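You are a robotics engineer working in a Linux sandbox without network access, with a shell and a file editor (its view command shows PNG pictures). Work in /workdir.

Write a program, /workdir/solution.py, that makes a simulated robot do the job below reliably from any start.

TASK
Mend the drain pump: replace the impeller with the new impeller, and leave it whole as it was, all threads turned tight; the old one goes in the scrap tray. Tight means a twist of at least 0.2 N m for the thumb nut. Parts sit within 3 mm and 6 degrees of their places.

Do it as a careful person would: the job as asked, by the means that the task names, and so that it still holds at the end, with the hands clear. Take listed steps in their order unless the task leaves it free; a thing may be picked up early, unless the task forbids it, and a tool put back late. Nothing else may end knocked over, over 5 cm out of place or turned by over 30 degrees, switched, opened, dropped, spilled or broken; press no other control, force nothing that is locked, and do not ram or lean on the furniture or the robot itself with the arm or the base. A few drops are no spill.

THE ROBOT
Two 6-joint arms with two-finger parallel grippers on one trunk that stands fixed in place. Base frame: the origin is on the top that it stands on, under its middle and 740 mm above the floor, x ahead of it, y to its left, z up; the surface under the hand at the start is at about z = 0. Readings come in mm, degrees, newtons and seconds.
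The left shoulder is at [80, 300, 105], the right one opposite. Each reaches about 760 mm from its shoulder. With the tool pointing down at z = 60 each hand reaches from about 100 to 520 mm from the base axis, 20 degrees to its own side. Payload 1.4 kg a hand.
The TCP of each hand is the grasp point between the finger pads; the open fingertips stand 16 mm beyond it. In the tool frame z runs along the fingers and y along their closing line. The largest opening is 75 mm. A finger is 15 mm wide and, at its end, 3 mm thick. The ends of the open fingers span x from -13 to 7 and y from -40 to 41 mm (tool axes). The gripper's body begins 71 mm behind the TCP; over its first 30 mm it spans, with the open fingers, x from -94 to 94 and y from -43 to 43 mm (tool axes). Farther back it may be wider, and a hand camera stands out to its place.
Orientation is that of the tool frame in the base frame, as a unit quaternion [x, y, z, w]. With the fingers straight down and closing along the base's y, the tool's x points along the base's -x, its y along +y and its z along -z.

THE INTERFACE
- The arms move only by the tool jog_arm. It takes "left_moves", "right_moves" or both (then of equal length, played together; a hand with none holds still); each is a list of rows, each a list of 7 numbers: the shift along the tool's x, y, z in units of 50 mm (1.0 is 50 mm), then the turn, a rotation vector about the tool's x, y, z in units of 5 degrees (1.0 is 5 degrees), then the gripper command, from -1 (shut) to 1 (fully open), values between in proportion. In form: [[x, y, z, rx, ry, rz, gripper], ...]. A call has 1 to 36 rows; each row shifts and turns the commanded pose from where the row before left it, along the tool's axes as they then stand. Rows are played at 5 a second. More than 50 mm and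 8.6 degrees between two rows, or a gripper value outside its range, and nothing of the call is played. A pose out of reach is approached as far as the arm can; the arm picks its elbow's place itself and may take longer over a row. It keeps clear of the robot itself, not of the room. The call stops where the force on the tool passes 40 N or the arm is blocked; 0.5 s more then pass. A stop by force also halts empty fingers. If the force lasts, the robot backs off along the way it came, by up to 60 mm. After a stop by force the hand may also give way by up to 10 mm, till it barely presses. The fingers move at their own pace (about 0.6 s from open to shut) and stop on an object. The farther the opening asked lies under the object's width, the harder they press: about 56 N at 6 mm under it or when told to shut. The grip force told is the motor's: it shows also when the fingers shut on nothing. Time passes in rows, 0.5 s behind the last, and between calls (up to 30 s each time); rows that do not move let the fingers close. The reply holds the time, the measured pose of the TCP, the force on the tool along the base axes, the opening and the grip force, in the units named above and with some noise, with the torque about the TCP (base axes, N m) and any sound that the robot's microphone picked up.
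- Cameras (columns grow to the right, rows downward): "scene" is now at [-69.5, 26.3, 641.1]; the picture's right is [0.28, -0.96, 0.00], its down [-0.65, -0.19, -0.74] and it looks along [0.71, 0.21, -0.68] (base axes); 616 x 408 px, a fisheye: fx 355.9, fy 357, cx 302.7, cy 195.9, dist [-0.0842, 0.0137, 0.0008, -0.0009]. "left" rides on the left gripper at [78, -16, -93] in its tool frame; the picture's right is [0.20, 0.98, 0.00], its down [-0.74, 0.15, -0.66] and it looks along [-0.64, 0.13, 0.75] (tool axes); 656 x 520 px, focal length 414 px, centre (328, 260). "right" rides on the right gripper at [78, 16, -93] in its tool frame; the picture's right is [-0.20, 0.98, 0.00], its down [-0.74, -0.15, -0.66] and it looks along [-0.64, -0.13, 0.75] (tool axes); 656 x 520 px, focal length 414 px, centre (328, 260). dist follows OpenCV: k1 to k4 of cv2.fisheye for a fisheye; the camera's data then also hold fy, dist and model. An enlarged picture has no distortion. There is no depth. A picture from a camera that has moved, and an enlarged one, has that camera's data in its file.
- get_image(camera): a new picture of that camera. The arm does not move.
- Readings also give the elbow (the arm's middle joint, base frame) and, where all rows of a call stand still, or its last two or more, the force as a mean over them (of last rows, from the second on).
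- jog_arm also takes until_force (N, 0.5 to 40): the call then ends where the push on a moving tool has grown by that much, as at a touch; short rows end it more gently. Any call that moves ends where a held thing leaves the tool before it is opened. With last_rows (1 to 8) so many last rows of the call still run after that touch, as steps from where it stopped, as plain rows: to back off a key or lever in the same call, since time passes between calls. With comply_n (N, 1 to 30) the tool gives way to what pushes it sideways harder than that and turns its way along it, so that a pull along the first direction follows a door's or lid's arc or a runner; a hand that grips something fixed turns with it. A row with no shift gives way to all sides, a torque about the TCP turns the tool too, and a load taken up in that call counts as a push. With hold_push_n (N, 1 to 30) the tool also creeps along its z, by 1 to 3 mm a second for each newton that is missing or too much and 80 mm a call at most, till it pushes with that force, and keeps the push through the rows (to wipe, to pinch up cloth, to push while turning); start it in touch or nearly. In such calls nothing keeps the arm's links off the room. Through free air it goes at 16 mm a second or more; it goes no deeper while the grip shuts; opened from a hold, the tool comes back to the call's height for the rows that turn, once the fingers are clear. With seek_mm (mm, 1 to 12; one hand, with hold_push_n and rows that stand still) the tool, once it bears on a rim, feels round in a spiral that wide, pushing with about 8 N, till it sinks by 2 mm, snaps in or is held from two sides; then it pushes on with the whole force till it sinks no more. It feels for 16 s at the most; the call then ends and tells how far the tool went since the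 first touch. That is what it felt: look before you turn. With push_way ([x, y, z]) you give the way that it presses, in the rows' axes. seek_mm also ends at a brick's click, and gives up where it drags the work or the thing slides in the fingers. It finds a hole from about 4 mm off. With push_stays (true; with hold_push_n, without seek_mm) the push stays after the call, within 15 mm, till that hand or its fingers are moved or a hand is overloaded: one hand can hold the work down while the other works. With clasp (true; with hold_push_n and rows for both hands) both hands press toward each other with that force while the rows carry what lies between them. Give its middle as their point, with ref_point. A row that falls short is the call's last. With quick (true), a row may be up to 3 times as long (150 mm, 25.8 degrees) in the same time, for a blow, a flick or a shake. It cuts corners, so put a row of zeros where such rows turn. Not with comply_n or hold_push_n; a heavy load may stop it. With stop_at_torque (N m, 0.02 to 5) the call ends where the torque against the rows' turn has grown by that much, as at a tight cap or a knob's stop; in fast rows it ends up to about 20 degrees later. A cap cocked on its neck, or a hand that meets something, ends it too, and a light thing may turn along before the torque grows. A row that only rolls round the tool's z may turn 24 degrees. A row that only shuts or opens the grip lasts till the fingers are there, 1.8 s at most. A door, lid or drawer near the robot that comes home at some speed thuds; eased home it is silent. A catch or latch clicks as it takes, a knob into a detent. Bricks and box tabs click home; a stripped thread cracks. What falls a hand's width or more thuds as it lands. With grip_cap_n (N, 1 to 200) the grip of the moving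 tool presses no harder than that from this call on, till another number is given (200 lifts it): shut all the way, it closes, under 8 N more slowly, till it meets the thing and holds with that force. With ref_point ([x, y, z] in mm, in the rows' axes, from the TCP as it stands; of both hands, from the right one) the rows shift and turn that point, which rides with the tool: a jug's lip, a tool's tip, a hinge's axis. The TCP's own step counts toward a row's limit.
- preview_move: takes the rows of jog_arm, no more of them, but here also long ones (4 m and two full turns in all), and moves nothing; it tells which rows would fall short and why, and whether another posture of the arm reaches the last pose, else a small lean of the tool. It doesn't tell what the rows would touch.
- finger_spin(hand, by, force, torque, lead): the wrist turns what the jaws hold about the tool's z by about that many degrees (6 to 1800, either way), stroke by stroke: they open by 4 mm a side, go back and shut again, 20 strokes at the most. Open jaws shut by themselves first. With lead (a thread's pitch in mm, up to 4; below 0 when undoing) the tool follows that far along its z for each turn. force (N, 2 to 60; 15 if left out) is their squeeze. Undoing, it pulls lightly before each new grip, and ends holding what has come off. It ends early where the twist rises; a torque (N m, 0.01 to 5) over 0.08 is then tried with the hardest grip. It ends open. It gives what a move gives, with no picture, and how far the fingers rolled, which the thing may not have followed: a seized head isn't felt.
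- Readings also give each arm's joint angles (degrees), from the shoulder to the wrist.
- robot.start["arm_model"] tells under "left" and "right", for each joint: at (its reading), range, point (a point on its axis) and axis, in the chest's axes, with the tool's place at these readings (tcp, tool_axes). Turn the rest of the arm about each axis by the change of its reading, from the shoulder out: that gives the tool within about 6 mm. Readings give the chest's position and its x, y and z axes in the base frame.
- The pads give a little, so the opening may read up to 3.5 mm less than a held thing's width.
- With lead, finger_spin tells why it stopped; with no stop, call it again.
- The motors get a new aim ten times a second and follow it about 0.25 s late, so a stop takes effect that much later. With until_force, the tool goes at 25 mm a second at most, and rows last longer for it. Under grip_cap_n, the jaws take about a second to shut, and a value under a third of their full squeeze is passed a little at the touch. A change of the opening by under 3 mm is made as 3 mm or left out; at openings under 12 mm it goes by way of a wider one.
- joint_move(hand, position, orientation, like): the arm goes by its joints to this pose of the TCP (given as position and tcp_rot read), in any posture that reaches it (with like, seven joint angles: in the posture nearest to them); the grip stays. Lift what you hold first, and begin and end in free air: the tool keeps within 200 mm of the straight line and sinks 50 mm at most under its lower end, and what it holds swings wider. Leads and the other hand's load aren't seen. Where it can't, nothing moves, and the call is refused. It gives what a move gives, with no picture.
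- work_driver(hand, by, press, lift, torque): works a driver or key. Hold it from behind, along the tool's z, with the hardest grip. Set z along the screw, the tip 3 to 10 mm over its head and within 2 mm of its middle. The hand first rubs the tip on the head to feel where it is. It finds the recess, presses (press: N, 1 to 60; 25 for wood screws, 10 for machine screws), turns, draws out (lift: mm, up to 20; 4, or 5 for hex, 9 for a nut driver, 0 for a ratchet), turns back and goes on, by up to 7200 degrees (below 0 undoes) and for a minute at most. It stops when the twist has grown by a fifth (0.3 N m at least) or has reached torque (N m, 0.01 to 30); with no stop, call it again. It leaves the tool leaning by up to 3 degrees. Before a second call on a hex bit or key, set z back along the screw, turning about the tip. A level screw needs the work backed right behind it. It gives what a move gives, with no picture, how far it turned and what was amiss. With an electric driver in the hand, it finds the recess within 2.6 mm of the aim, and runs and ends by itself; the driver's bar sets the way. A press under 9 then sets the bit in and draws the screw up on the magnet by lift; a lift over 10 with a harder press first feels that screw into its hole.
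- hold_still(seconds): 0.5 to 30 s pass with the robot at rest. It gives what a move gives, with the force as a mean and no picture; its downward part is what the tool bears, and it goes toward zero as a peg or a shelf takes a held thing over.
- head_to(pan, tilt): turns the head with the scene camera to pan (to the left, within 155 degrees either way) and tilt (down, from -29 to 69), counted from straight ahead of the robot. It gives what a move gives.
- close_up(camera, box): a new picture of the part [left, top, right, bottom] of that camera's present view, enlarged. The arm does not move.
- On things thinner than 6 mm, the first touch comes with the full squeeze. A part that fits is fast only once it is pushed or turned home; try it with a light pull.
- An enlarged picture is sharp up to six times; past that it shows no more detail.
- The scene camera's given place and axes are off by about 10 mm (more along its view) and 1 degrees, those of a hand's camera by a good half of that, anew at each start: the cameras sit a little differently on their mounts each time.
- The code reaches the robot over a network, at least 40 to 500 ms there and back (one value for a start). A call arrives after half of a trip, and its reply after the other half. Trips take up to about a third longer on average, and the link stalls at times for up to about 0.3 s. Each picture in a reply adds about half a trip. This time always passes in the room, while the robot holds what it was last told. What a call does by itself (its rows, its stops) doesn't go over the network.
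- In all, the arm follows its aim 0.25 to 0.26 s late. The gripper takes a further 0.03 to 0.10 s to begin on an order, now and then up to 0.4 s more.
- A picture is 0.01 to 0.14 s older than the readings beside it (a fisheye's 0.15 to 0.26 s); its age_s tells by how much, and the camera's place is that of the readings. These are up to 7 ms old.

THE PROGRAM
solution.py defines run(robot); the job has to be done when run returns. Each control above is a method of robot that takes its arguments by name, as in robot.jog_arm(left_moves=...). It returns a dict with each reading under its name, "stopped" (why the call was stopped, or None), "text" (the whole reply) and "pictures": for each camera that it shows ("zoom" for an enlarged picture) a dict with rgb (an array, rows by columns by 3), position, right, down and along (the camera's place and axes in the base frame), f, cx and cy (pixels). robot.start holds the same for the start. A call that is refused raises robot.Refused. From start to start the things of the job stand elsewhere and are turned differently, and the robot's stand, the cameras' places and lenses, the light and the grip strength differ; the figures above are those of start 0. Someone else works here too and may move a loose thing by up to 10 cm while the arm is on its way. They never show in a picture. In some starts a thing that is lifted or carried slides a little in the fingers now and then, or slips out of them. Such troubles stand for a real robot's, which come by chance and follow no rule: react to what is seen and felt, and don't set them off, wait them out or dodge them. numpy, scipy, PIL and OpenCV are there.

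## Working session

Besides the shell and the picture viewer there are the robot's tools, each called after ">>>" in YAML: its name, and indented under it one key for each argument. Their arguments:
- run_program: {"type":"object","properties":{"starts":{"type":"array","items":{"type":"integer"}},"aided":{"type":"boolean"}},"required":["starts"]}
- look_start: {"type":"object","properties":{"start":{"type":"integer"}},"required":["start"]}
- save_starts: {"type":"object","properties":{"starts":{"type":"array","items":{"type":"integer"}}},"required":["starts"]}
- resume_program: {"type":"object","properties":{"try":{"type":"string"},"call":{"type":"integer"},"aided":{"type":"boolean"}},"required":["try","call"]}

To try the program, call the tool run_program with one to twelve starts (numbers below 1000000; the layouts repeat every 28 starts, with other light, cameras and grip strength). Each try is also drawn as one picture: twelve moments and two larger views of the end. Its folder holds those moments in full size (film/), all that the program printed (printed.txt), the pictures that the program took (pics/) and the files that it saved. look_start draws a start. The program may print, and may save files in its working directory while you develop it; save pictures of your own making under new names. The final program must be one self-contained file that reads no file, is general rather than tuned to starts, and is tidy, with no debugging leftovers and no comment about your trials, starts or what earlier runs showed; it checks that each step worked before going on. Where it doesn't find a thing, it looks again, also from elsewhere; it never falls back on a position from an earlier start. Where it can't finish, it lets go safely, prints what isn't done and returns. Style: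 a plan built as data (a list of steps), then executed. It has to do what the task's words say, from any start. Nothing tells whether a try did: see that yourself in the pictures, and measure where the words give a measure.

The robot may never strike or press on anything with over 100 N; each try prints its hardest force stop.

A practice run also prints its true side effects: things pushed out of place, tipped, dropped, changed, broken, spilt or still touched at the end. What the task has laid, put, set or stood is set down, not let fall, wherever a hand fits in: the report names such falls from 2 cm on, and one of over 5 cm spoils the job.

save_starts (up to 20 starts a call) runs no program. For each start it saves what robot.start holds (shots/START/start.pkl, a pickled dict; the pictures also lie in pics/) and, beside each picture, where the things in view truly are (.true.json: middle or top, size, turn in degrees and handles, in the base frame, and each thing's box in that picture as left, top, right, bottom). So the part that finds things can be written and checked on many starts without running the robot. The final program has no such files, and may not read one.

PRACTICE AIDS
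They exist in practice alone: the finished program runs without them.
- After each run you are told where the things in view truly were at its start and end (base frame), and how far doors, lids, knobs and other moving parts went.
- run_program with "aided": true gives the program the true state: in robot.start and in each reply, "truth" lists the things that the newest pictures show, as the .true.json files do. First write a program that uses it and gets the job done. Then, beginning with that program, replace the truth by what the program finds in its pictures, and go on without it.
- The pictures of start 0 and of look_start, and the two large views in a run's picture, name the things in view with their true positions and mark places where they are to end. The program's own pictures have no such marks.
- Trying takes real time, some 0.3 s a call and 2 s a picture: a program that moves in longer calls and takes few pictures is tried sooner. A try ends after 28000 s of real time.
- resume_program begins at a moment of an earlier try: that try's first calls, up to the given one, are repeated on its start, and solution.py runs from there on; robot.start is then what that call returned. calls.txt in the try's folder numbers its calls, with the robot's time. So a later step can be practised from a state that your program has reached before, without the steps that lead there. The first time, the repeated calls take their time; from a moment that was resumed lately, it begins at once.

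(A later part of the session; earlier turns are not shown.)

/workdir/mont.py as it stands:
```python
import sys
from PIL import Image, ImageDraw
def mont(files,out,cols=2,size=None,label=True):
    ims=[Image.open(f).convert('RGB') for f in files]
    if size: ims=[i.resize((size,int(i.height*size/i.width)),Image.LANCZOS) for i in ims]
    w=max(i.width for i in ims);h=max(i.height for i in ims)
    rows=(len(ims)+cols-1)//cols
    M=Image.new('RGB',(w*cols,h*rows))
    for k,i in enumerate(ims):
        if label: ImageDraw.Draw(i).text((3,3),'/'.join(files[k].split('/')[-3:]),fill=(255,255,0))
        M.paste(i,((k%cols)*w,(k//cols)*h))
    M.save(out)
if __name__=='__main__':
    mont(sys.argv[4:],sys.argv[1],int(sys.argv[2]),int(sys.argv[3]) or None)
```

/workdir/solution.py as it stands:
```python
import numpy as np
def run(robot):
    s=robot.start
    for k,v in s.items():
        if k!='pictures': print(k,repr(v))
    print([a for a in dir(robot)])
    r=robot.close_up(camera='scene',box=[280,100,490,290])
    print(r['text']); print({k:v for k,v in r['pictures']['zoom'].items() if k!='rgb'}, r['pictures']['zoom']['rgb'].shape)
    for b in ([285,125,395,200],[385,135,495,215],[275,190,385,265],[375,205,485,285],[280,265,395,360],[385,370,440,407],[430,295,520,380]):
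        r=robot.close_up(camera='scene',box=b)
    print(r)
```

View /workdir/pics/a.png

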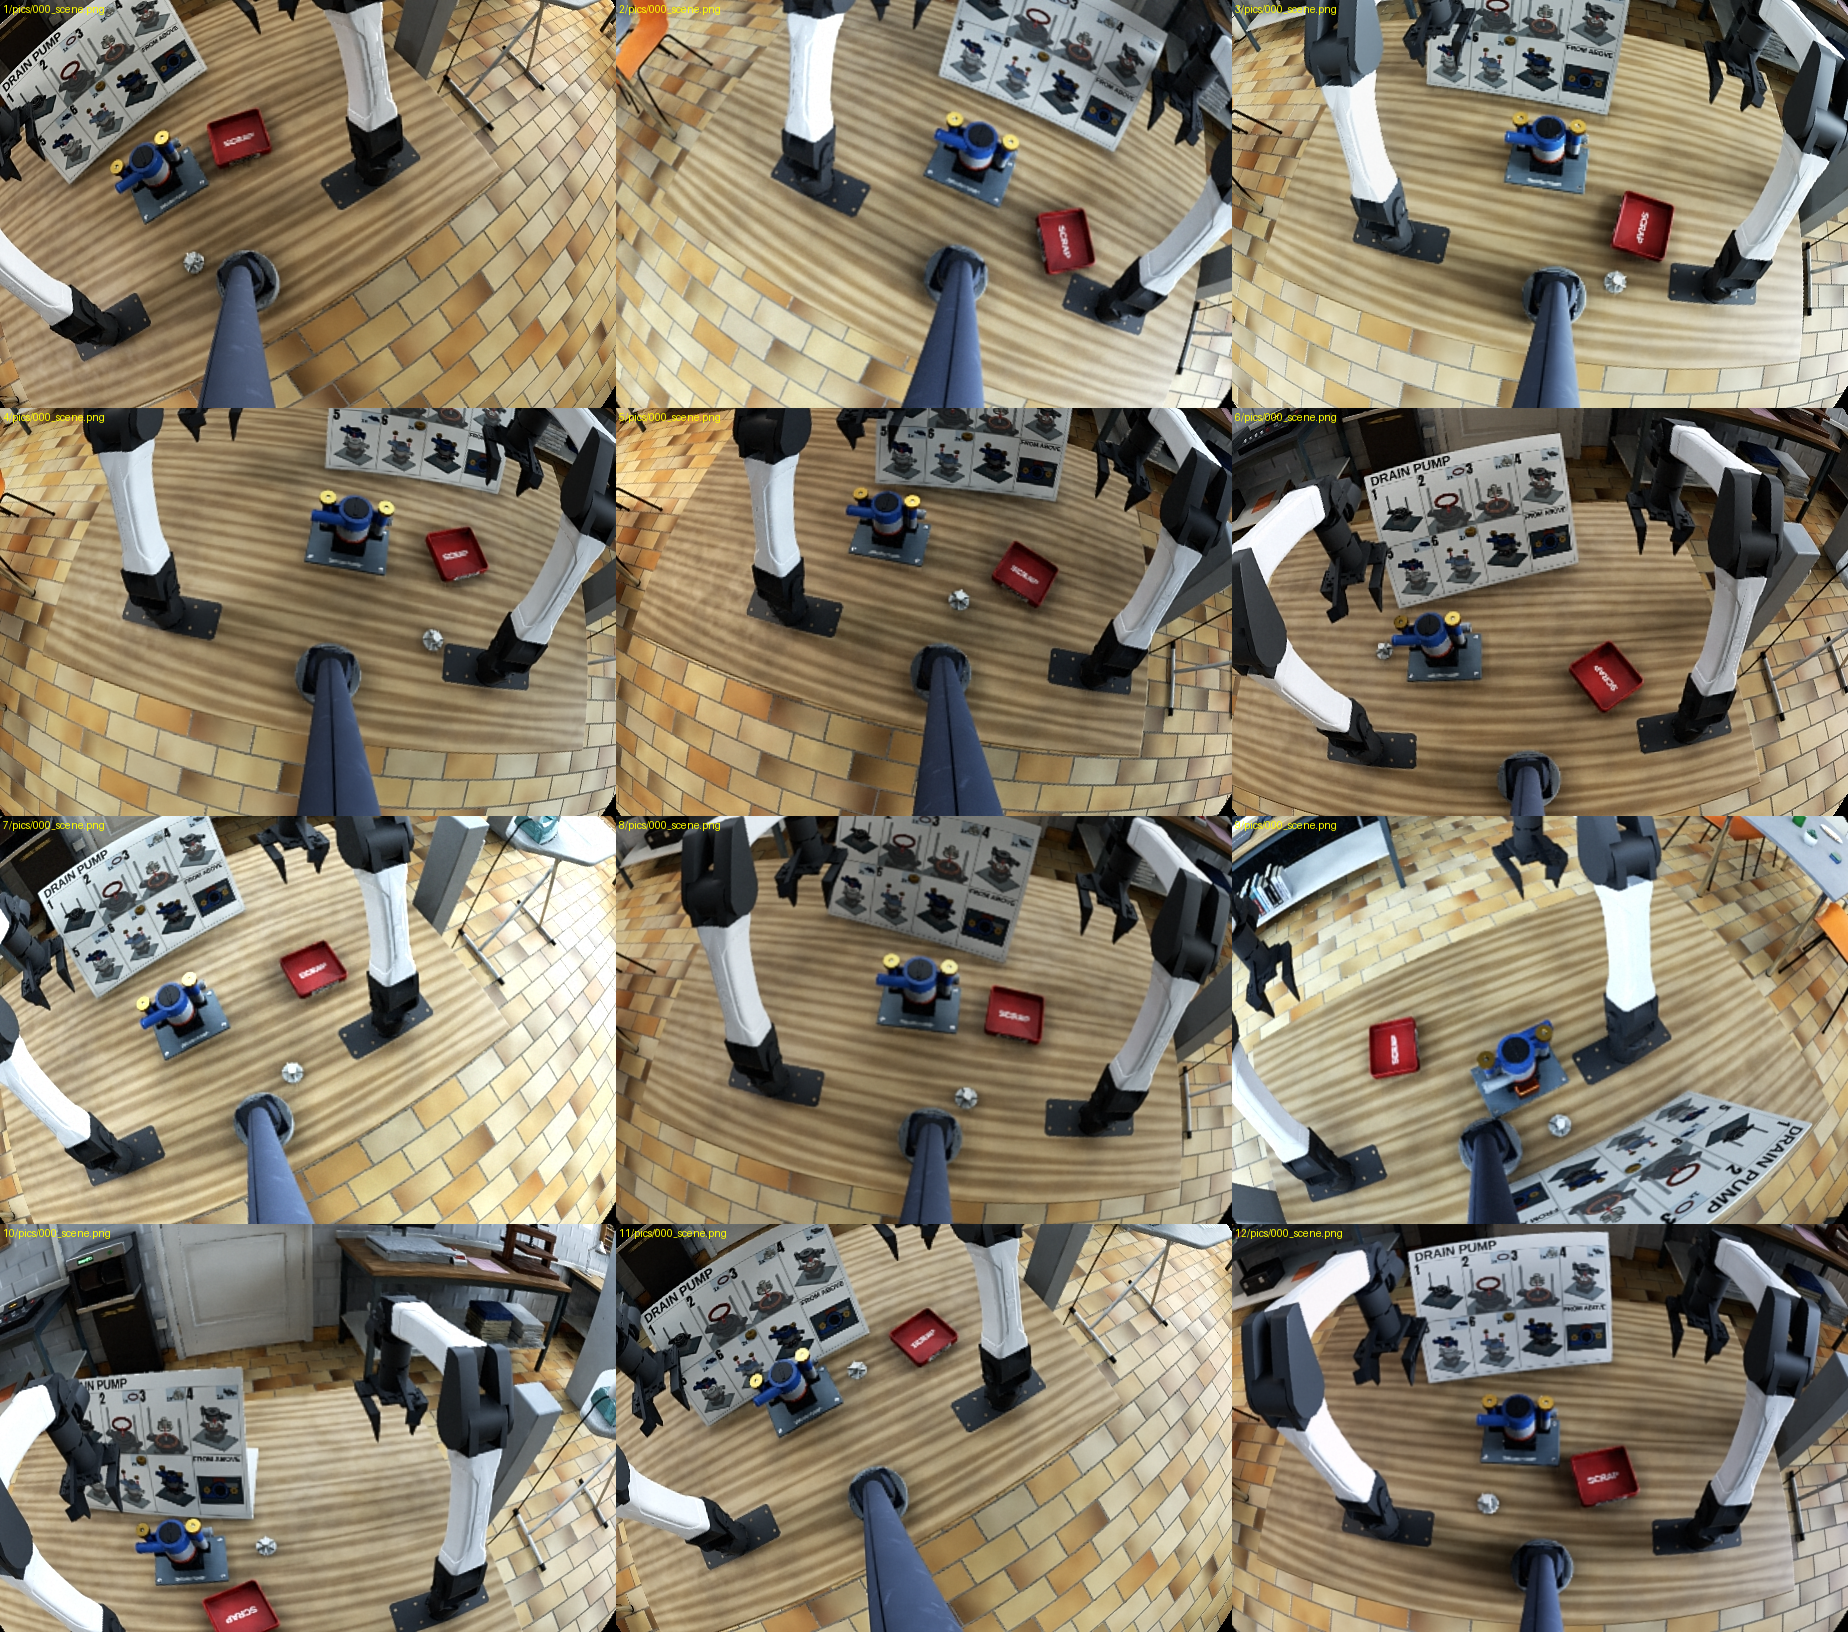

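```bash
cd /workdir; python3 mont.py pics/a.png 3 0 $(for i in 13 14 15 16 17; do echo shots/$i/pics/000_scene.png; done); python3 - <<'EOF'
import json,pickle
for i in range(14,18):
    t=json.load(open(f'shots/{i}/pics/000_scene.true.json'))
    s=pickle.load(open(f'shots/{i}/start.pkl','rb'))
    print(i,s['head pan, tilt'],s['left_position'],s['right_position'],s['chest position'], s['pictures']['scene']['position'])
    for x in t['things']:
        if 'centre' in x: print('    ',x['name'],x['centre'],x['size'],x['yaw'])
EOF
pip list 2>/dev/null; which gcc g++ cc
```

```text
14 [-35.9, 68.8] [307.0, 295.0, 127.9] [398.5, -294.6, 120.9] [0.0, -0.1, 104.8] [-110.3  -36.   605.1]
     seal ring [250.0, 50.0, 62.0] [58.0, 58.0, 5.0] -90.0
     pump volute [250.0, 44.0, 80.0] [120.0, 56.0, 30.0] -90.0
     lint chamber [250.0, 57.0, 112.0] [122.0, 56.0, 34.0] -90.0
     new impeller [282.0, -125.0, 12.0] [38.0, 38.0, 24.0] -129.0
     thumb nut [250.0, 96.0, 132.0] [26.0, 26.0, 15.0] -90.0
     thumb nut [250.0, 4.0, 132.0] [26.0, 26.0, 15.0] -90.0
     pump leaflet [512.0, 105.0, 133.0] [420.0, 193.0, 265.0] -75.0
     scrap tray [171.0, -111.0, 11.0] [110.0, 100.0, 22.0] -88.0
15 [-33.1, 51.5] [398.2, 294.9, 115.4] [398.0, -294.6, 120.1] [0.0, 0.2, 105.2] [-88.8 -46.4 627.3]
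     seal ring [250.0, 0.0, 62.0] [58.0, 58.0, 5.0] -90.0
     pump volute [250.0, -6.0, 80.0] [120.0, 56.0, 30.0] -90.0
     lint chamber [250.0, 7.0, 112.0] [122.0, 56.0, 34.0] -90.0
     new impeller [158.0, -270.0, 12.0] [38.0, 38.0, 24.0] 89.0
     thumb nut [250.0, 46.0, 132.0] [26.0, 26.0, 15.0] -90.0
     thumb nut [250.0, -46.0, 132.0] [26.0, 26.0, 15.0] -90.0
     scrap tray [294.0, -227.0, 11.0] [110.0, 100.0, 22.0] -113.0
     pump leaflet [509.0, -52.0, 133.0] [420.0, 193.0, 265.0] -92.0
16 [-57.1, 60.3] [398.6, 295.0, 126.2] [305.9, -295.4, 125.6] [-0.0, -0.1, 105.0] [-120.   -61.9  615.1]
     pump volute [200.0, -156.0, 80.0] [120.0, 56.0, 30.0] -90.0
     lint chamber [200.0, -143.0, 112.0] [122.0, 56.0, 34.0] -90.0
     new impeller [250.0, -290.0, 12.0] [38.0, 38.0, 24.0] -11.0
     thumb nut [200.0, -104.0, 132.0] [26.0, 26.0, 15.0] -90.0
     thumb nut [200.0, -196.0, 132.0] [26.0, 26.0, 15.0] -90.0
     scrap tray [185.0, -436.0, 11.0] [110.0, 100.0, 22.0] -75.0
     pump leaflet [436.0, -43.0, 133.0] [420.0, 193.0, 265.0] -98.0
17 [18.7, 55.5] [306.6, 295.2, 126.2] [397.5, -295.0, 122.7] [0.2, -0.0, 105.0] [-84.   25.7 621.6]
     pump volute [200.0, -6.0, 80.0] [120.0, 56.0, 30.0] -90.0
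     lint chamber [200.0, 7.0, 112.0] [122.0, 56.0, 34.0] -90.0
     new impeller [61.0, -107.0, 12.0] [38.0, 38.0, 24.0] -130.0
     thumb nut [200.0, 46.0, 132.0] [26.0, 26.0, 15.0] -90.0
     thumb nut [200.0, -46.0, 132.0] [26.0, 26.0, 15.0] -90.0
     scrap tray [171.0, -169.0, 11.0] [110.0, 100.0, 22.0] -5.0
     pump leaflet [427.0, 25.0, 133.0] [420.0, 193.0, 265.0] -91.0which: no gcc in (/usr/local/sbin:/usr/local/bin:/usr/sbin:/usr/bin:/sbin:/bin)
which: no g++ in (/usr/local/sbin:/usr/local/bin:/usr/sbin:/usr/bin:/sbin:/bin)
which: no cc in (/usr/local/sbin:/usr/local/bin:/usr/sbin:/usr/bin:/sbin:/bin)
```

View /workdir/pics/a.png

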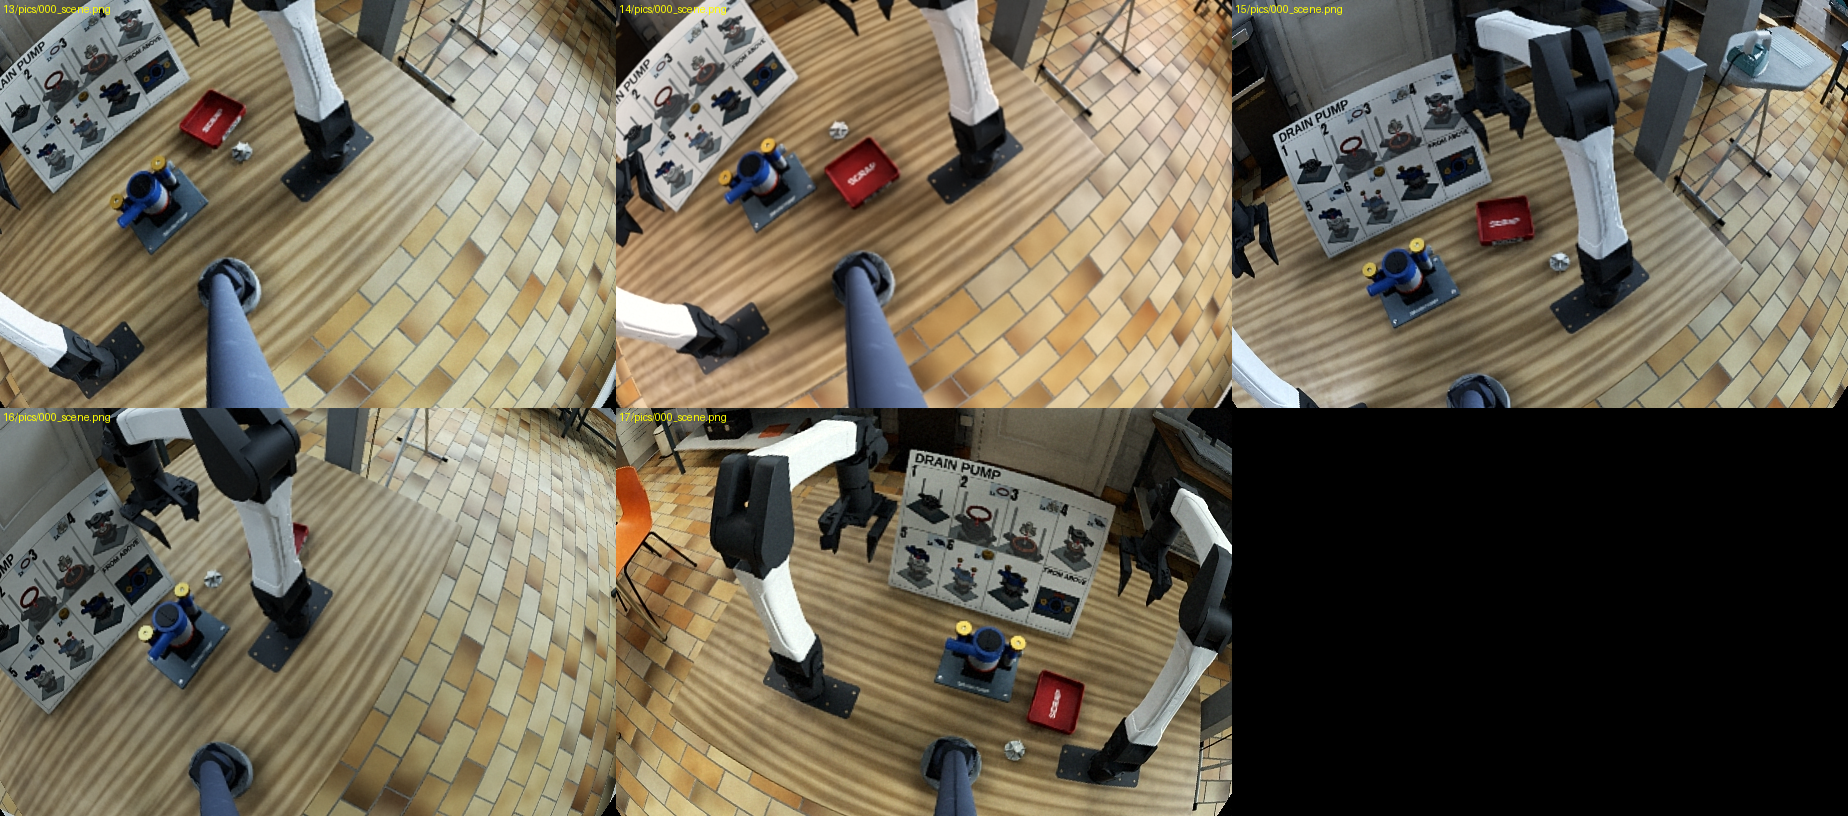

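View /workdir/runs/002_start0/film.png

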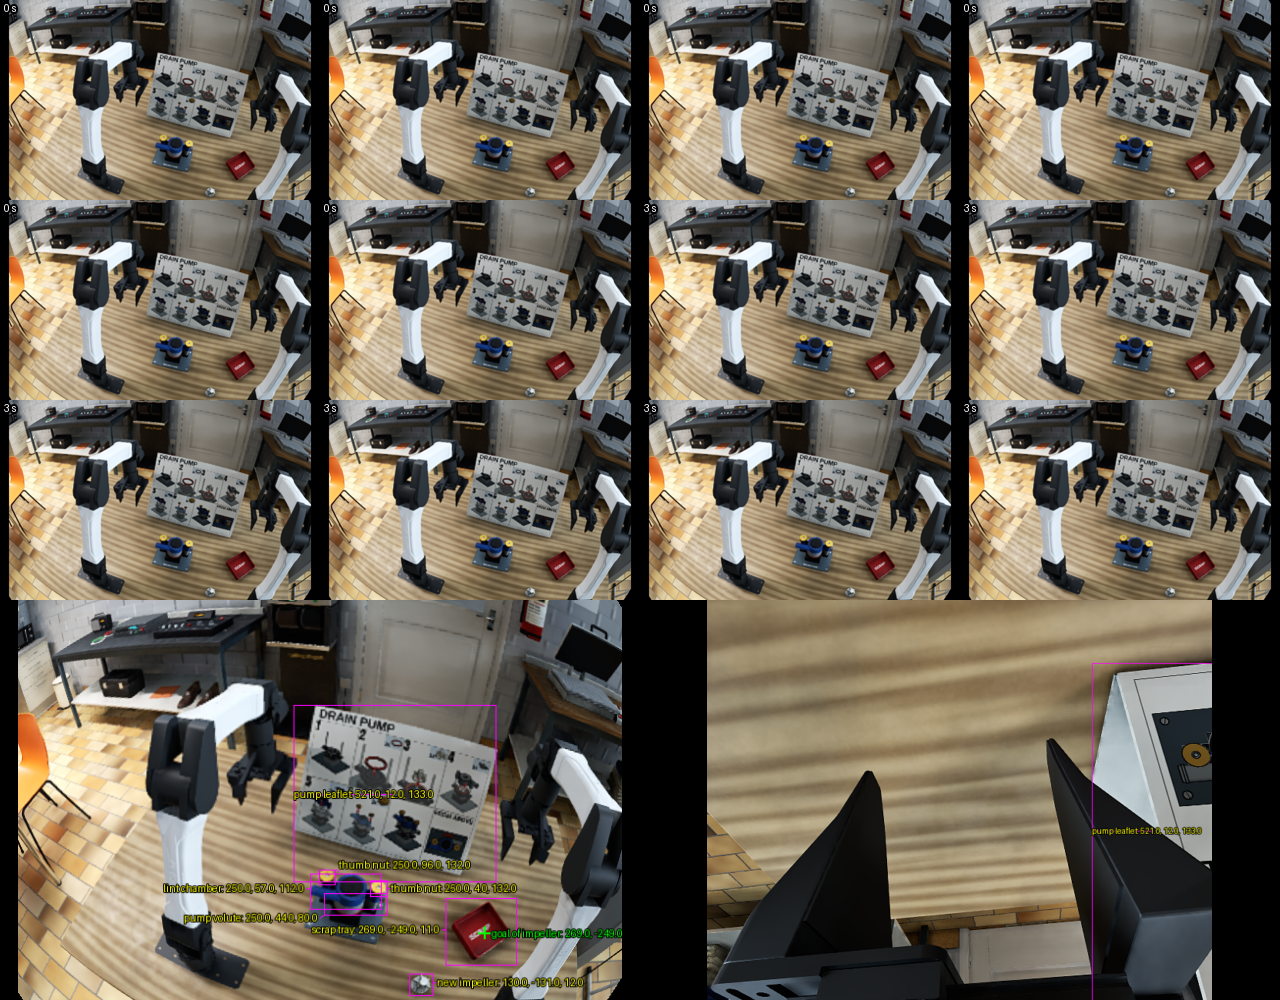

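```bash
cd /workdir; mkdir -p dev; cat > dev/base0.py <<'EOF'
import numpy as np, pickle, time, os
from scipy.spatial.transform import Rotation as Rot
np.set_printoptions(precision=2,suppress=True,linewidth=160)
class Log:
    def __init__(s,robot):
        s.r=robot; s.start=robot.start; s.Refused=robot.Refused; s.log=[]; s.last=robot.start
    def __getattr__(s,name):
        def f(**k):
            t=time.time()
            r=getattr(s.r,name)(**k)
            e={a:b for a,b in r.items() if a!='pictures'}
            e['pictures']={c:{a:b for a,b in p.items() if a!='rgb'} for c,p in r.get('pictures',{}).items()}
            s.log.append((name,k,e,time.time()-t))
            pickle.dump(s.log,open('log.pkl','wb'))
            if 'left_position' in r: s.last=r
            return r
        return f
def pose(r,h):
    return np.array(r[h+'_position'],float),Rot.from_quat(r[h+'_tcp_rot']).as_matrix()
def down(yaw,tilt=0):
    return Rot.from_euler('z',yaw,degrees=True).as_matrix()@np.diag([-1.,1,-1])@Rot.from_euler('y',tilt,degrees=True).as_matrix()
def rows_to(p0,R0,p1,R1,g,step=30,ang=7):
    rv=Rot.from_matrix(R0.T@R1).as_rotvec()
    n=int(max(1,np.ceil(np.linalg.norm(p1-p0)/step),np.ceil(np.degrees(np.linalg.norm(rv))/ang)))
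    out=[];R=R0
    for i in range(n):
        d=R.T@(p1-p0)/n
        out.append([*(d/50),*(np.degrees(rv/n)/5),g]); R=R@Rot.from_rotvec(rv/n).as_matrix()
    return [[float(x) for x in r] for r in out]
EOF
cat > dev/e1.py <<'EOF'
def run(robot):
    print(os.getcwd(), os.listdir('.'))
    r=Log(robot); h='left'
    p,R=pose(r.start,h)
    def show(tag,o): 
        q,Q=pose(o,h); print(tag,'t',o['t'],q,'cmd-read',p-q,np.degrees(Rot.from_matrix(R@Q.T).as_rotvec()),'F',o[h+'_force'],o[h+'_moment'],o['stopped'],list(o['pictures']),round(r.log[-1][3],2))
    o=r.jog_arm(left_moves=[[0,0,0,0,0,0,1]]); print(o['text']); show('zero',o)
    o=r.jog_arm(left_moves=[[0,0,0,0,0,0,1]]); show('zero',o)
    def go(p1,R1,tag,**k):
        nonlocal p,R
        rows=rows_to(p,R,np.array(p1,float),R1,1)
        o=r.jog_arm(left_moves=rows,**k); p,R=np.array(p1,float),R1; show(tag,o); return o
    print(r.preview_move(left_moves=rows_to(p,R,np.array([250,50,200.]),down(-90),1))['text'])
    go([250,250,130],down(-50),'a')
    o=r.hold_still(seconds=1); show('hold',o); print(o['text'])
    for i in range(6): go(p+[1,0,0],R,'+x')
    for i in range(6): go(p+[-1,0,0],R,'-x')
    for i in range(6): go(p+[0,0,1],R,'+z')
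    for i in range(6): go(p+[0,0,-1],R,'-z')
    o=r.joint_move(hand='left',position=[250,250,130],orientation=list(Rot.from_matrix(down(-90)).as_quat())); p=np.array([250,250,130.]);R=down(-90); show('jm',o); print(o['text'])
    o=r.joint_move(hand='left',position=[252,250,130],orientation=list(Rot.from_matrix(down(-90)).as_quat())); p=np.array([252,250,130.]);R=down(-90); show('jm',o)
    o=r.get_image(camera='left'); print(o['text'],r.log[-1][3])
    o=r.head_to(pan=0,tilt=60); print(o['text'],list(o['pictures']),r.log[-1][3])
EOF
cat dev/base0.py dev/e1.py > solution.py
```

```text
(no output)
```

>>> run_program:
  starts: [0]

```text
start 0: the program ran to its end; ended at 34 s after 33 calls; force stops 0; side effects: none; picture: runs/004_start0/film.png
truly, at the start (base frame, mm): pump volute middle [250.0, 44.0, 80.0], turned -90.0 degrees; lint chamber middle [250.0, 57.0, 112.0], turned -90.0 degrees; new impeller middle [130.0, -131.0, 12.0], turned -48.0 degrees; thumb nut middle [250.0, 96.0, 132.0], turned -90.0 degrees; thumb nut middle [250.0, 4.0, 132.0], turned -90.0 degrees; scrap top [269.0, -249.0, 4.0], turned -51.0 degrees; scrap tray middle [269.0, -249.0, 11.0], turned -51.0 degrees; pump leaflet middle [521.0, 12.0, 133.0], turned -94.0 degrees
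truly, at the end (base frame, mm): seal ring middle [250.0, 50.0, 62.0], turned -90.0 degrees; pump volute middle [250.0, 44.0, 80.0], turned -90.0 degrees; lint chamber middle [250.0, 57.0, 112.0], turned -90.0 degrees; new impeller middle [130.0, -131.0, 12.0], turned -48.0 degrees; thumb nut middle [250.0, 96.0, 132.0], turned -90.0 degrees; thumb nut middle [250.0, 4.0, 132.0], turned -90.0 degrees; scrap top [269.0, -249.0, 4.0], turned -51.0 degrees; scrap tray middle [269.0, -249.0, 11.0], turned -51.0 degrees; pump leaflet middle [521.0, 12.0, 133.0], turned -94.0 degrees
[-0.08, -0.09, -0.03] None [] 0.61
-z t 24.7 [251.3 250.1 131.7] cmd-read [-1.3 -0.1  3.3] [ 0.42 -0.19  0.05] F [2.2, 0.8, 0.1] [-0.06, -0.06, 0.0] None [] 1.07
-z t 25.6 [251.5 249.9 131.6] cmd-read [-1.5  0.1  2.4] [ 0.46 -0.09  0.05] F [0.9, -0.5, -0.1] [-0.03, -0.01, 0.0] None [] 0.75
-z t 26.6 [251.4 249.1 131.5] cmd-read [-1.4  0.9  1.5] [ 0.46 -0.09  0.16] F [1.3, 0.6, 0.4] [-0.04, -0.01, -0.03] None [] 0.68
-z t 27.6 [251.6 249.2 131.5] cmd-read [-1.6  0.8  0.5] [ 0.46 -0.09  0.16] F [0.9, -0.4, 0.8] [0.01, 0.03, -0.03] None [] 0.66
-z t 28.5 [251.1 250.  130.9] cmd-read [-1.1  0.   0.1] [ 0.52 -0.24  0.05] F [4.6, -2.3, 3.0] [-0.03, 0.05, -0.01] None [] 0.66
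-z t 29.5 [249.4 250.3 129.2] cmd-read [ 0.6 -0.3  0.8] [ 0.27 -0.51  0.16] F [0.6, -0.6, -0.6] [-0.02, 0.02, 0.0] None [] 0.73
jm t 30.7 [252.9 247.6 129.8] cmd-read [-2.9  2.4  0.2] [ 0.49  0.32 -0.65] F [5.9, -1.0, 2.6] [-0.04, -0.02, 0.09] None [] 1.37
t: 30.7
left_position: [252.9, 247.6, 129.8]
left_tcp_rot: [0.703, 0.711, -0.001, 0.005]
left_force: [5.9, -1.0, 2.6]
left_moment: [-0.04, -0.02, 0.09]
left_width: 75.0
left_grip_force: 0.0
left_joint angles: [26.2, -12.7, 0.0, 114.6, 77.6, 89.7, -63.1]
left_elbow: [25.9, 317.1, 363.0]
right_position: [398.1, -294.8, 120.7]
right_tcp_rot: [0.002, 1.0, 0.005, -0.012]
right_force: [0.8, 0.2, 0.1]
right_moment: [-0.02, 0.01, 0.01]
right_width: 75.0
right_grip_force: 0.0
right_joint angles: [0.5, 26.1, 0.0, 73.7, 81.6, 89.4, 0.7]
right_elbow: [196.0, -299.0, 342.2]
chest position: [0.1, 0.2, 105.1]
chest axes: [[1.0, 0.0, 0.0], [0.0, 1.0, 0.0], [0.0, 0.0, 1.0]]
head pan, tilt: [16.2, 42.7]
jm t 31.8 [253.4 248.1 129.8] cmd-read [-1.4  1.9  0.2] [ 0.49  0.16 -0.4 ] F [1.7, -1.6, -0.4] [-0.04, -0.04, 0.02] None [] 0.79
taken 0.8099672794342041
t: 33.6
left_position: [253.3, 247.9, 129.7]
left_tcp_rot: [0.705, 0.71, -0.002, 0.004]
left_force: [0.8, -0.7, 0.3]
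left_moment: [-0.08, -0.02, 0.06]
left_width: 75.0
left_grip_force: 0.1
left_joint angles: [26.1, -12.6, 0.0, 114.6, 77.6, 89.7, -63.5]
left_elbow: [25.9, 317.1, 363.0]
right_position: [398.0, -294.9, 120.7]
right_tcp_rot: [0.002, 1.0, 0.005, -0.012]
right_force: [-0.3, 0.2, -0.4]
right_moment: [-0.01, -0.02, 0.0]
right_width: 75.0
right_grip_force: 0.0
right_joint angles: [0.5, 26.1, 0.0, 73.7, 81.6, 89.4, 0.7]
right_elbow: [196.0, -299.0, 342.2]
chest position: [0.1, 0.2, 105.1]
chest axes: [[1.0, 0.0, 0.0], [0.0, 1.0, 0.0], [0.0, 0.0, 1.0]]
head pan, tilt: [0.0, 60.0] [] 1.357973337173462
```

```bash
cd /workdir; ls runs/004_start0 runs/004_start0/pics; grep -v -E '^(right_|chest|head|left_)' runs/004_start0/printed.txt | head -50
```

```text
runs/004_start0:
calls.txt
film
film.png
log.pkl
pics
printed.txt
solution.py

runs/004_start0/pics:
000_left.json
000_left.png
000_right.json
000_right.png
000_scene.json
000_scene.png
037_left.json
037_left.png
/workdir/runs/004_start0 ['.link', 'solution.py', 'printed.txt', 'pics']
t: 0.9
left joints allow a turn about the tool's z of: [120.0, -120.0]
zero t 0.9 [398.3 294.3 114.8] cmd-read [0. 0. 0.] [0. 0. 0.] F [-1.0, -0.2, 0.0] [-0.01, -0.03, 0.03] None [] 0.67
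zero t 1.8 [398.3 294.3 114.8] cmd-read [0. 0. 0.] [0. 0. 0.] F [-0.3, -0.5, -1.1] [0.02, 0.0, -0.01] None [] 0.64
left hand would fall short: row 10, 11, 12, 13 (row 10: joint 4 at its end (1 is at the shoulder); short by 24.0 mm and 7.0 degrees; no clear posture reaches the last pose from here; it does with the tool turned by [0.0, -15.0, 0.0] degrees about the base axes)
a t 4.5 [253.5 248.5 128.2] cmd-read [-3.5  1.5  1.8] [ 0.66  0.07 -0.71] F [6.0, -1.6, 3.3] [0.06, 0.03, 0.08] None [] 1.61
hold t 6.2 [253.  248.9 128.1] cmd-read [-3.   1.1  1.9] [ 0.62 -0.03 -0.56] F [4.1, 0.0, 1.2] [-0.01, 0.01, 0.07] None [] 1.11
t: 6.2
+x t 7.2 [253.  248.7 128.5] cmd-read [-2.   1.3  1.5] [ 0.62 -0.03 -0.56] F [2.1, 0.3, 0.4] [-0.05, 0.01, 0.02] None [] 0.94
+x t 8.3 [253.2 248.8 128.5] cmd-read [-1.2  1.2  1.5] [ 0.62 -0.03 -0.46] F [0.8, 0.7, -0.5] [-0.03, 0.02, 0.05] None [] 0.68
+x t 9.3 [253.4 249.1 128.5] cmd-read [-0.4  0.9  1.5] [ 0.62 -0.03 -0.46] F [2.4, -0.9, 0.7] [-0.01, -0.01, 0.09] None [] 0.68
+x t 10.2 [253.5 249.5 128.2] cmd-read [0.5 0.5 1.8] [ 0.62 -0.03 -0.46] F [-0.5, -0.2, 0.9] [0.0, 0.02, 0.03] None [] 0.6
+x t 11.2 [253.6 249.9 128.2] cmd-read [1.4 0.1 1.8] [ 0.57 -0.14 -0.31] F [-1.2, 0.9, -1.1] [-0.03, 0.0, 0.04] None [] 0.62
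+x t 12.2 [253.8 250.1 128.7] cmd-read [ 2.2 -0.1  1.3] [ 0.62 -0.03 -0.1 ] F [-4.9, 1.7, -4.7] [-0.07, -0.04, 0.03] None [] 0.6
-x t 13.1 [254.1 249.7 128.7] cmd-read [0.9 0.3 1.3] [0.56 0.12 0.05] F [-0.9, -0.2, -2.5] [-0.02, -0.02, 0.04] None [] 0.93
-x t 14.1 [254.  249.5 128.8] cmd-read [0.  0.5 1.2] [0.56 0.12 0.05] F [0.1, 0.2, -0.6] [-0.04, 0.0, 0.0] None [] 0.62
-x t 15.0 [254.1 249.4 128.8] cmd-read [-1.1  0.6  1.2] [0.56 0.12 0.05] F [2.1, -0.5, 1.0] [-0.06, 0.03, 0.02] None [] 0.62
-x t 16.0 [254.  249.5 128.7] cmd-read [-2.   0.5  1.3] [0.56 0.12 0.05] F [1.4, -0.6, 0.6] [-0.02, -0.02, 0.02] None [] 0.6
-x t 16.9 [253.5 249.6 128.7] cmd-read [-2.5  0.4  1.3] [0.56 0.12 0.05] F [4.1, -0.8, 1.8] [-0.02, 0.02, -0.01] None [] 0.6
-x t 17.9 [252.7 249.3 128.6] cmd-read [-2.7  0.7  1.4] [0.56 0.12 0.16] F [4.1, -0.3, 1.4] [-0.04, 0.0, -0.04] None [] 0.6
+z t 18.9 [252.6 249.4 128.6] cmd-read [-2.6  0.6  2.4] [0.56 0.12 0.16] F [2.5, -0.4, 1.0] [-0.04, 0.01, -0.06] None [] 0.98
+z t 19.8 [252.4 249.5 128.6] cmd-read [-2.4  0.5  3.4] [0.51 0.01 0.16] F [0.9, 1.2, -0.9] [-0.05, -0.04, -0.01] None [] 0.59
+z t 20.8 [251.7 249.8 129.2] cmd-read [-1.7  0.2  3.8] [ 0.46 -0.09  0.05] F [1.0, 0.0, -2.0] [-0.07, -0.04, -0.01] None [] 0.61
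+z t 21.8 [251.5 250.5 129.2] cmd-read [-1.5 -0.5  4.8] [ 0.52 -0.24  0.05] F [0.6, -0.2, -1.5] [-0.07, -0.06, 0.0] None [] 0.59
+z t 22.8 [250.8 250.2 130.2] cmd-read [-0.8 -0.2  4.8] [ 0.37 -0.3   0.05] F [0.0, 0.5, -3.0] [-0.12, -0.07, 0.0] None [] 0.56
+z t 23.8 [251.1 250.2 131.7] cmd-read [-1.1 -0.2  4.3] [ 0.52 -0.24  0.05] F [0.1, 2.0, -2.4] [-0.08, -0.09, -0.03] None [] 0.61
-z t 24.7 [251.3 250.1 131.7] cmd-read [-1.3 -0.1  3.3] [ 0.42 -0.19  0.05] F [2.2, 0.8, 0.1] [-0.06, -0.06, 0.0] None [] 1.07
-z t 25.6 [251.5 249.9 131.6] cmd-read [-1.5  0.1  2.4] [ 0.46 -0.09  0.05] F [0.9, -0.5, -0.1] [-0.03, -0.01, 0.0] None [] 0.75
-z t 26.6 [251.4 249.1 131.5] cmd-read [-1.4  0.9  1.5] [ 0.46 -0.09  0.16] F [1.3, 0.6, 0.4] [-0.04, -0.01, -0.03] None [] 0.68
-z t 27.6 [251.6 249.2 131.5] cmd-read [-1.6  0.8  0.5] [ 0.46 -0.09  0.16] F [0.9, -0.4, 0.8] [0.01, 0.03, -0.03] None [] 0.66
-z t 28.5 [251.1 250.  130.9] cmd-read [-1.1  0.   0.1] [ 0.52 -0.24  0.05] F [4.6, -2.3, 3.0] [-0.03, 0.05, -0.01] None [] 0.66
-z t 29.5 [249.4 250.3 129.2] cmd-read [ 0.6 -0.3  0.8] [ 0.27 -0.51  0.16] F [0.6, -0.6, -0.6] [-0.02, 0.02, 0.0] None [] 0.73
jm t 30.7 [252.9 247.6 129.8] cmd-read [-2.9  2.4  0.2] [ 0.49  0.32 -0.65] F [5.9, -1.0, 2.6] [-0.04, -0.02, 0.09] None [] 1.37
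t: 30.7
jm t 31.8 [253.4 248.1 129.8] cmd-read [-1.4  1.9  0.2] [ 0.49  0.16 -0.4 ] F [1.7, -1.6, -0.4] [-0.04, -0.04, 0.02] None [] 0.79
taken 0.8099672794342041
t: 33.6
```

```bash
cd /workdir; cat > dev/kin.py <<'EOF'
import numpy as np
from scipy.spatial.transform import Rotation as Rot
SIDE={'left':1,'right':-1}
LIM=np.array([[-148,173],[-88,118],[2,175],[-88,88],[2,178],[-118,118]],float)
UPPER,FORE,FOREOFF,WRIST=264.0,252.24,13.76,74.0
TCP=np.array([44.5,0,166.0])
def rx(a): a=np.radians(a);c,s=np.cos(a),np.sin(a);return np.array([[1,0,0],[0,c,-s],[0,s,c]])
def ry(a): a=np.radians(a);c,s=np.cos(a),np.sin(a);return np.array([[c,0,s],[0,1,0],[-s,0,c]])
def rz(a): a=np.radians(a);c,s=np.cos(a),np.sin(a);return np.array([[c,-s,0],[s,c,0],[0,0,1]])
def fk(h,q,full=False):
    s=SIDE[h]; R=rz(-s*q[0]); p=np.array([60,300*s,105.])+R@[20,0,0]; P=[p]
    R=R@ry(q[1]); p=p+R@[0,0,UPPER]; P.append(p)
    R=R@ry(q[2]); p=p+R@ry(-FOREOFF)@[0,0,FORE]; P.append(p)
    R=R@ry(q[3]); p=p+R@[0,0,WRIST]; P.append(p)
    R=R@rx(-s*(q[4]-90))@rz(-s*q[5])
    p=p+R@TCP
    return (p,R,P) if full else (p,R)
def ik(h,p,R):
    s=SIDE[h]; W=p-R@TCP-np.array([60,300*s,105.])
    az=np.degrees(np.arctan2(W[1],W[0])); L=rz(-az)@R; z=L[:,2]
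    side=np.degrees(np.arcsin(-z[1])); pitch=np.degrees(np.arctan2(z[0],z[2]))%360
    M=rx(-side)@ry(-pitch)@L; roll=np.degrees(np.arctan2(M[1,0],M[0,0]))
    a=np.hypot(W[0],W[1])-20-WRIST*np.sin(np.radians(pitch)); b=W[2]-WRIST*np.cos(np.radians(pitch))
    c=(a*a+b*b-UPPER**2-FORE**2)/(2*UPPER*FORE)
    if abs(c)>1: return None
    e=np.arccos(c); q2=np.degrees(np.arctan2(a,b)-np.arctan2(FORE*np.sin(e),UPPER+FORE*c)); q3=np.degrees(e)+FOREOFF
    return np.array([-s*az,q2,q3,pitch-q2-q3,90-s*side,-s*roll])
def margin(q): return -99 if q is None else min((q-LIM[:,0]).min(),(LIM[:,1]-q).min())
def down(yaw,tilt=0): return rz(yaw)@np.diag([-1.,1,-1])@ry(tilt)
EOF
cat > /tmp/t.py <<'EOF'
import sys,pickle; sys.path.insert(0,'/workdir/dev')
from kin import *
np.set_printoptions(precision=2,suppress=True,linewidth=160)
L=pickle.load(open('/workdir/runs/004_start0/log.pkl','rb'))
for n,k,e,t in L[::6]:
    if 'left_position' in e:
      for h in ('left','right'):
        q=np.delete(e[h+'_joint angles'],2); p,R=fk(h,q); P=np.array(e[h+'_position']);Q=Rot.from_quat(e[h+'_tcp_rot']).as_matrix()
        print(h,Q.T@(P-p),np.degrees(Rot.from_matrix(Q.T@R).as_rotvec()),ik(h,P,Q)-q)
for pump in [(250,50),(250,0),(200,0),(250,150),(200,-150),(100,-100)]:
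  for h in ('left','right'):
    out=[]
    for tilt in (0,-5,-10,-15,-20):
        zs=[z for z in range(40,300,2) if margin(ik(h,np.array([*pump,z]),down(-90*SIDE[h],tilt)))>1]
        out.append(max(zs) if zs else None)
    print(pump,h,out,ik(h,np.array([*pump,120]),down(-90*SIDE[h],-10)))
print(down(-90,-10))
EOF
python3 /tmp/t.py
```

```text
left [-0.1   0.05  0.46] [ 0.02 -0.14  0.11] [-0.01  0.16 -0.1   0.08  0.02  0.1 ]
right [-0.7  -0.12 -0.05] [-0.01  0.03 -0.02] [-0.02  0.14 -0.22  0.05  0.01  0.01]
left [-0.71 -0.09  0.21] [-0.08  0.03 -0.04] [ 0.05  0.14 -0.07 -0.05 -0.09  0.01]
right [-0.7  -0.02 -0.04] [-0.01  0.03 -0.02] [-0.    0.14 -0.22  0.05  0.01  0.02]
left [-0.13 -0.2   0.34] [ 0.02 -0.   -0.05] [ 0.08 -0.01  0.08 -0.08  0.02  0.02]
right [-0.7  -0.02 -0.04] [-0.01  0.03 -0.02] [-0.    0.14 -0.22  0.05  0.01  0.02]
left [-0.46 -0.26  0.42] [ 0.02 -0.02 -0.06] [ 0.14  0.06  0.05 -0.1   0.03  0.08]
right [-0.7  -0.02 -0.04] [-0.01  0.03 -0.02] [-0.    0.14 -0.22  0.05  0.01  0.02]
left [-0.14  0.1   0.19] [0.07 0.05 0.05] [ 0.01 -0.03  0.06 -0.11  0.03  0.06]
right [-0.6  -0.02 -0.04] [-0.01  0.03 -0.02] [-0.    0.12 -0.19  0.04  0.01  0.02]
left [-0.83 -0.16  0.26] [-0.06  0.04 -0.09] [ 0.18  0.07 -0.   -0.03 -0.06  0.08]
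right [-0.6  -0.12 -0.04] [-0.01  0.03 -0.02] [-0.02  0.12 -0.18  0.04  0.01  0.01]
(250, 50) left [162, 180, 200, 218, 236] [ 54.36   9.45  94.53  67.87  84.19 -35.23]
(250, 50) right [114, 140, 166, 192, 216] [ 62.5   29.38  67.72  74.01  85.4  -27.14]
(250, 0) left [144, 166, 188, 210, 232] [ 58.9   18.72  82.91  69.78  84.85 -30.71]
(250, 0) right [144, 166, 188, 210, 232] [ 58.9   18.72  82.91  69.78  84.85 -30.71]
(200, 0) left [154, 176, 198, 220, 242] [ 66.04  13.29  89.93  67.62  85.96 -23.64]
(200, 0) right [154, 176, 198, 220, 242] [ 66.04  13.29  89.93  67.62  85.96 -23.64]
(250, 150) left [176, 186, 198, 208, 220] [ 40.97  -6.32 110.69  69.04  82.47 -48.59]
(250, 150) right [None, None, 70, 110, 144] None
(200, -150) left [None, 58, 98, 134, 168] None
(200, -150) right [174, 186, 198, 210, 222] [ 49.69 -14.41 117.29  69.46  83.55 -39.88]
(100, -100) left [106, 138, 168, 196, 224] [84.49 30.47 66.1  73.47 89.05 -5.42]
(100, -100) right [174, 190, 208, 226, 244] [ 79.46 -14.51 117.47  67.21  88.18 -10.38]
[[-0.    1.    0.  ]
 [ 0.98  0.   -0.17]
 [-0.17  0.   -0.98]]
```

```bash
cd /workdir; cat > dev/hdr.py <<'EOF'
import sys; sys.path.insert(0,'/workdir/dev')
from base0 import *
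from kin import *
import cv2
class Arm:
    def __init__(s,r,h):
        s.r=r;s.h=h;s.p,s.R=pose(r.start,h);s.g=r.start[h+'_width']/37.5-1
    def go(s,p=None,R=None,g=None,step=30,ang=7,**k):
        p=s.p if p is None else np.array(p,float); R=s.R if R is None else R
        if g is not None: s.g=g
        rows=rows_to(s.p,s.R,p,R,s.g,step,ang)
        for i in range(0,len(rows),36): o=s.r.jog_arm(**{s.h+'_moves':rows[i:i+36]},**k)
        s.p,s.R=p,R; q,Q=pose(o,s.h)
        print(s.h,'t',o['t'],q,'d',p-q,np.degrees(Rot.from_matrix(R@Q.T).as_rotvec()),'F',o[s.h+'_force'],o[s.h+'_moment'],'w',o[s.h+'_width'],o[s.h+'_grip_force'],o['stopped'] or '')
        return o
def snap(r,cam,name,box=None):
    o=r.close_up(camera=cam,box=[float(b) for b in box]) if box is not None else r.get_image(camera=cam)
    p=list(o['pictures'].values())[0]; p=dict(p); p['reading']={a:b for a,b in r.last.items() if a not in('pictures','text')}; p['truth']=o.get('truth')
    pickle.dump(p,open(name+'.pkl','wb')); cv2.imwrite(name+'.png',p['rgb'][...,::-1]); return p
EOF
cat > dev/e2.py <<'EOF'
def run(robot):
    r=Log(robot); L=Arm(r,'left'); Rr=Arm(r,'right')
    r.head_to(pan=5,tilt=60)
    L.go([250,250,150],down(-50))
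    for w in (75,56,38,26,12,0):
        L.go(g=w/37.5-1); r.hold_still(seconds=1); snap(r,'left',f'fl{w}')
    L.go(g=1)
    snap(r,'scene','s0')
    i=0
    for p,R in [([250,150,170],down(-90,-10)),([250,96,180],down(-90,-10)),([250,50,185],down(-90,-15)),([250,10,185],down(-90,-15)),([230,50,185],down(-45,-15)),([200,50,185],down(0,-15)),([160,50,120],down(0,-30)),([130,50,80],down(0,-45)),([160,120,150],down(-40,-20)),([250,170,120],down(-90,-25)),([250,190,80],down(-90,-40))]:
        print(ik('left',np.array(p),R))
        L.go(p,R); r.hold_still(seconds=.5); snap(r,'left',f'p{i}'); i+=1
    L.go([220,220,150],down(-60,-10))
    Rr.go([250,-200,150],down(60,-10))
    for p,R in [([250,-50,170],down(90,-15)),([250,0,190],down(90,-20)),([200,-20,180],down(45,-20)),([250,-80,100],down(90,-35))]:
        print(ik('right',np.array(p),R))
        Rr.go(p,R); r.hold_still(seconds=.5); snap(r,'right',f'p{i}'); i+=1
    Rr.go([250,-150,170],down(70,-15))
    for w in (75,56,38,26,12,0):
        Rr.go(g=w/37.5-1); r.hold_still(seconds=1); snap(r,'right',f'fr{w}')
    snap(r,'scene','s1')
EOF
cat dev/hdr.py dev/e2.py > solution.py
```

```text
(no output)
```

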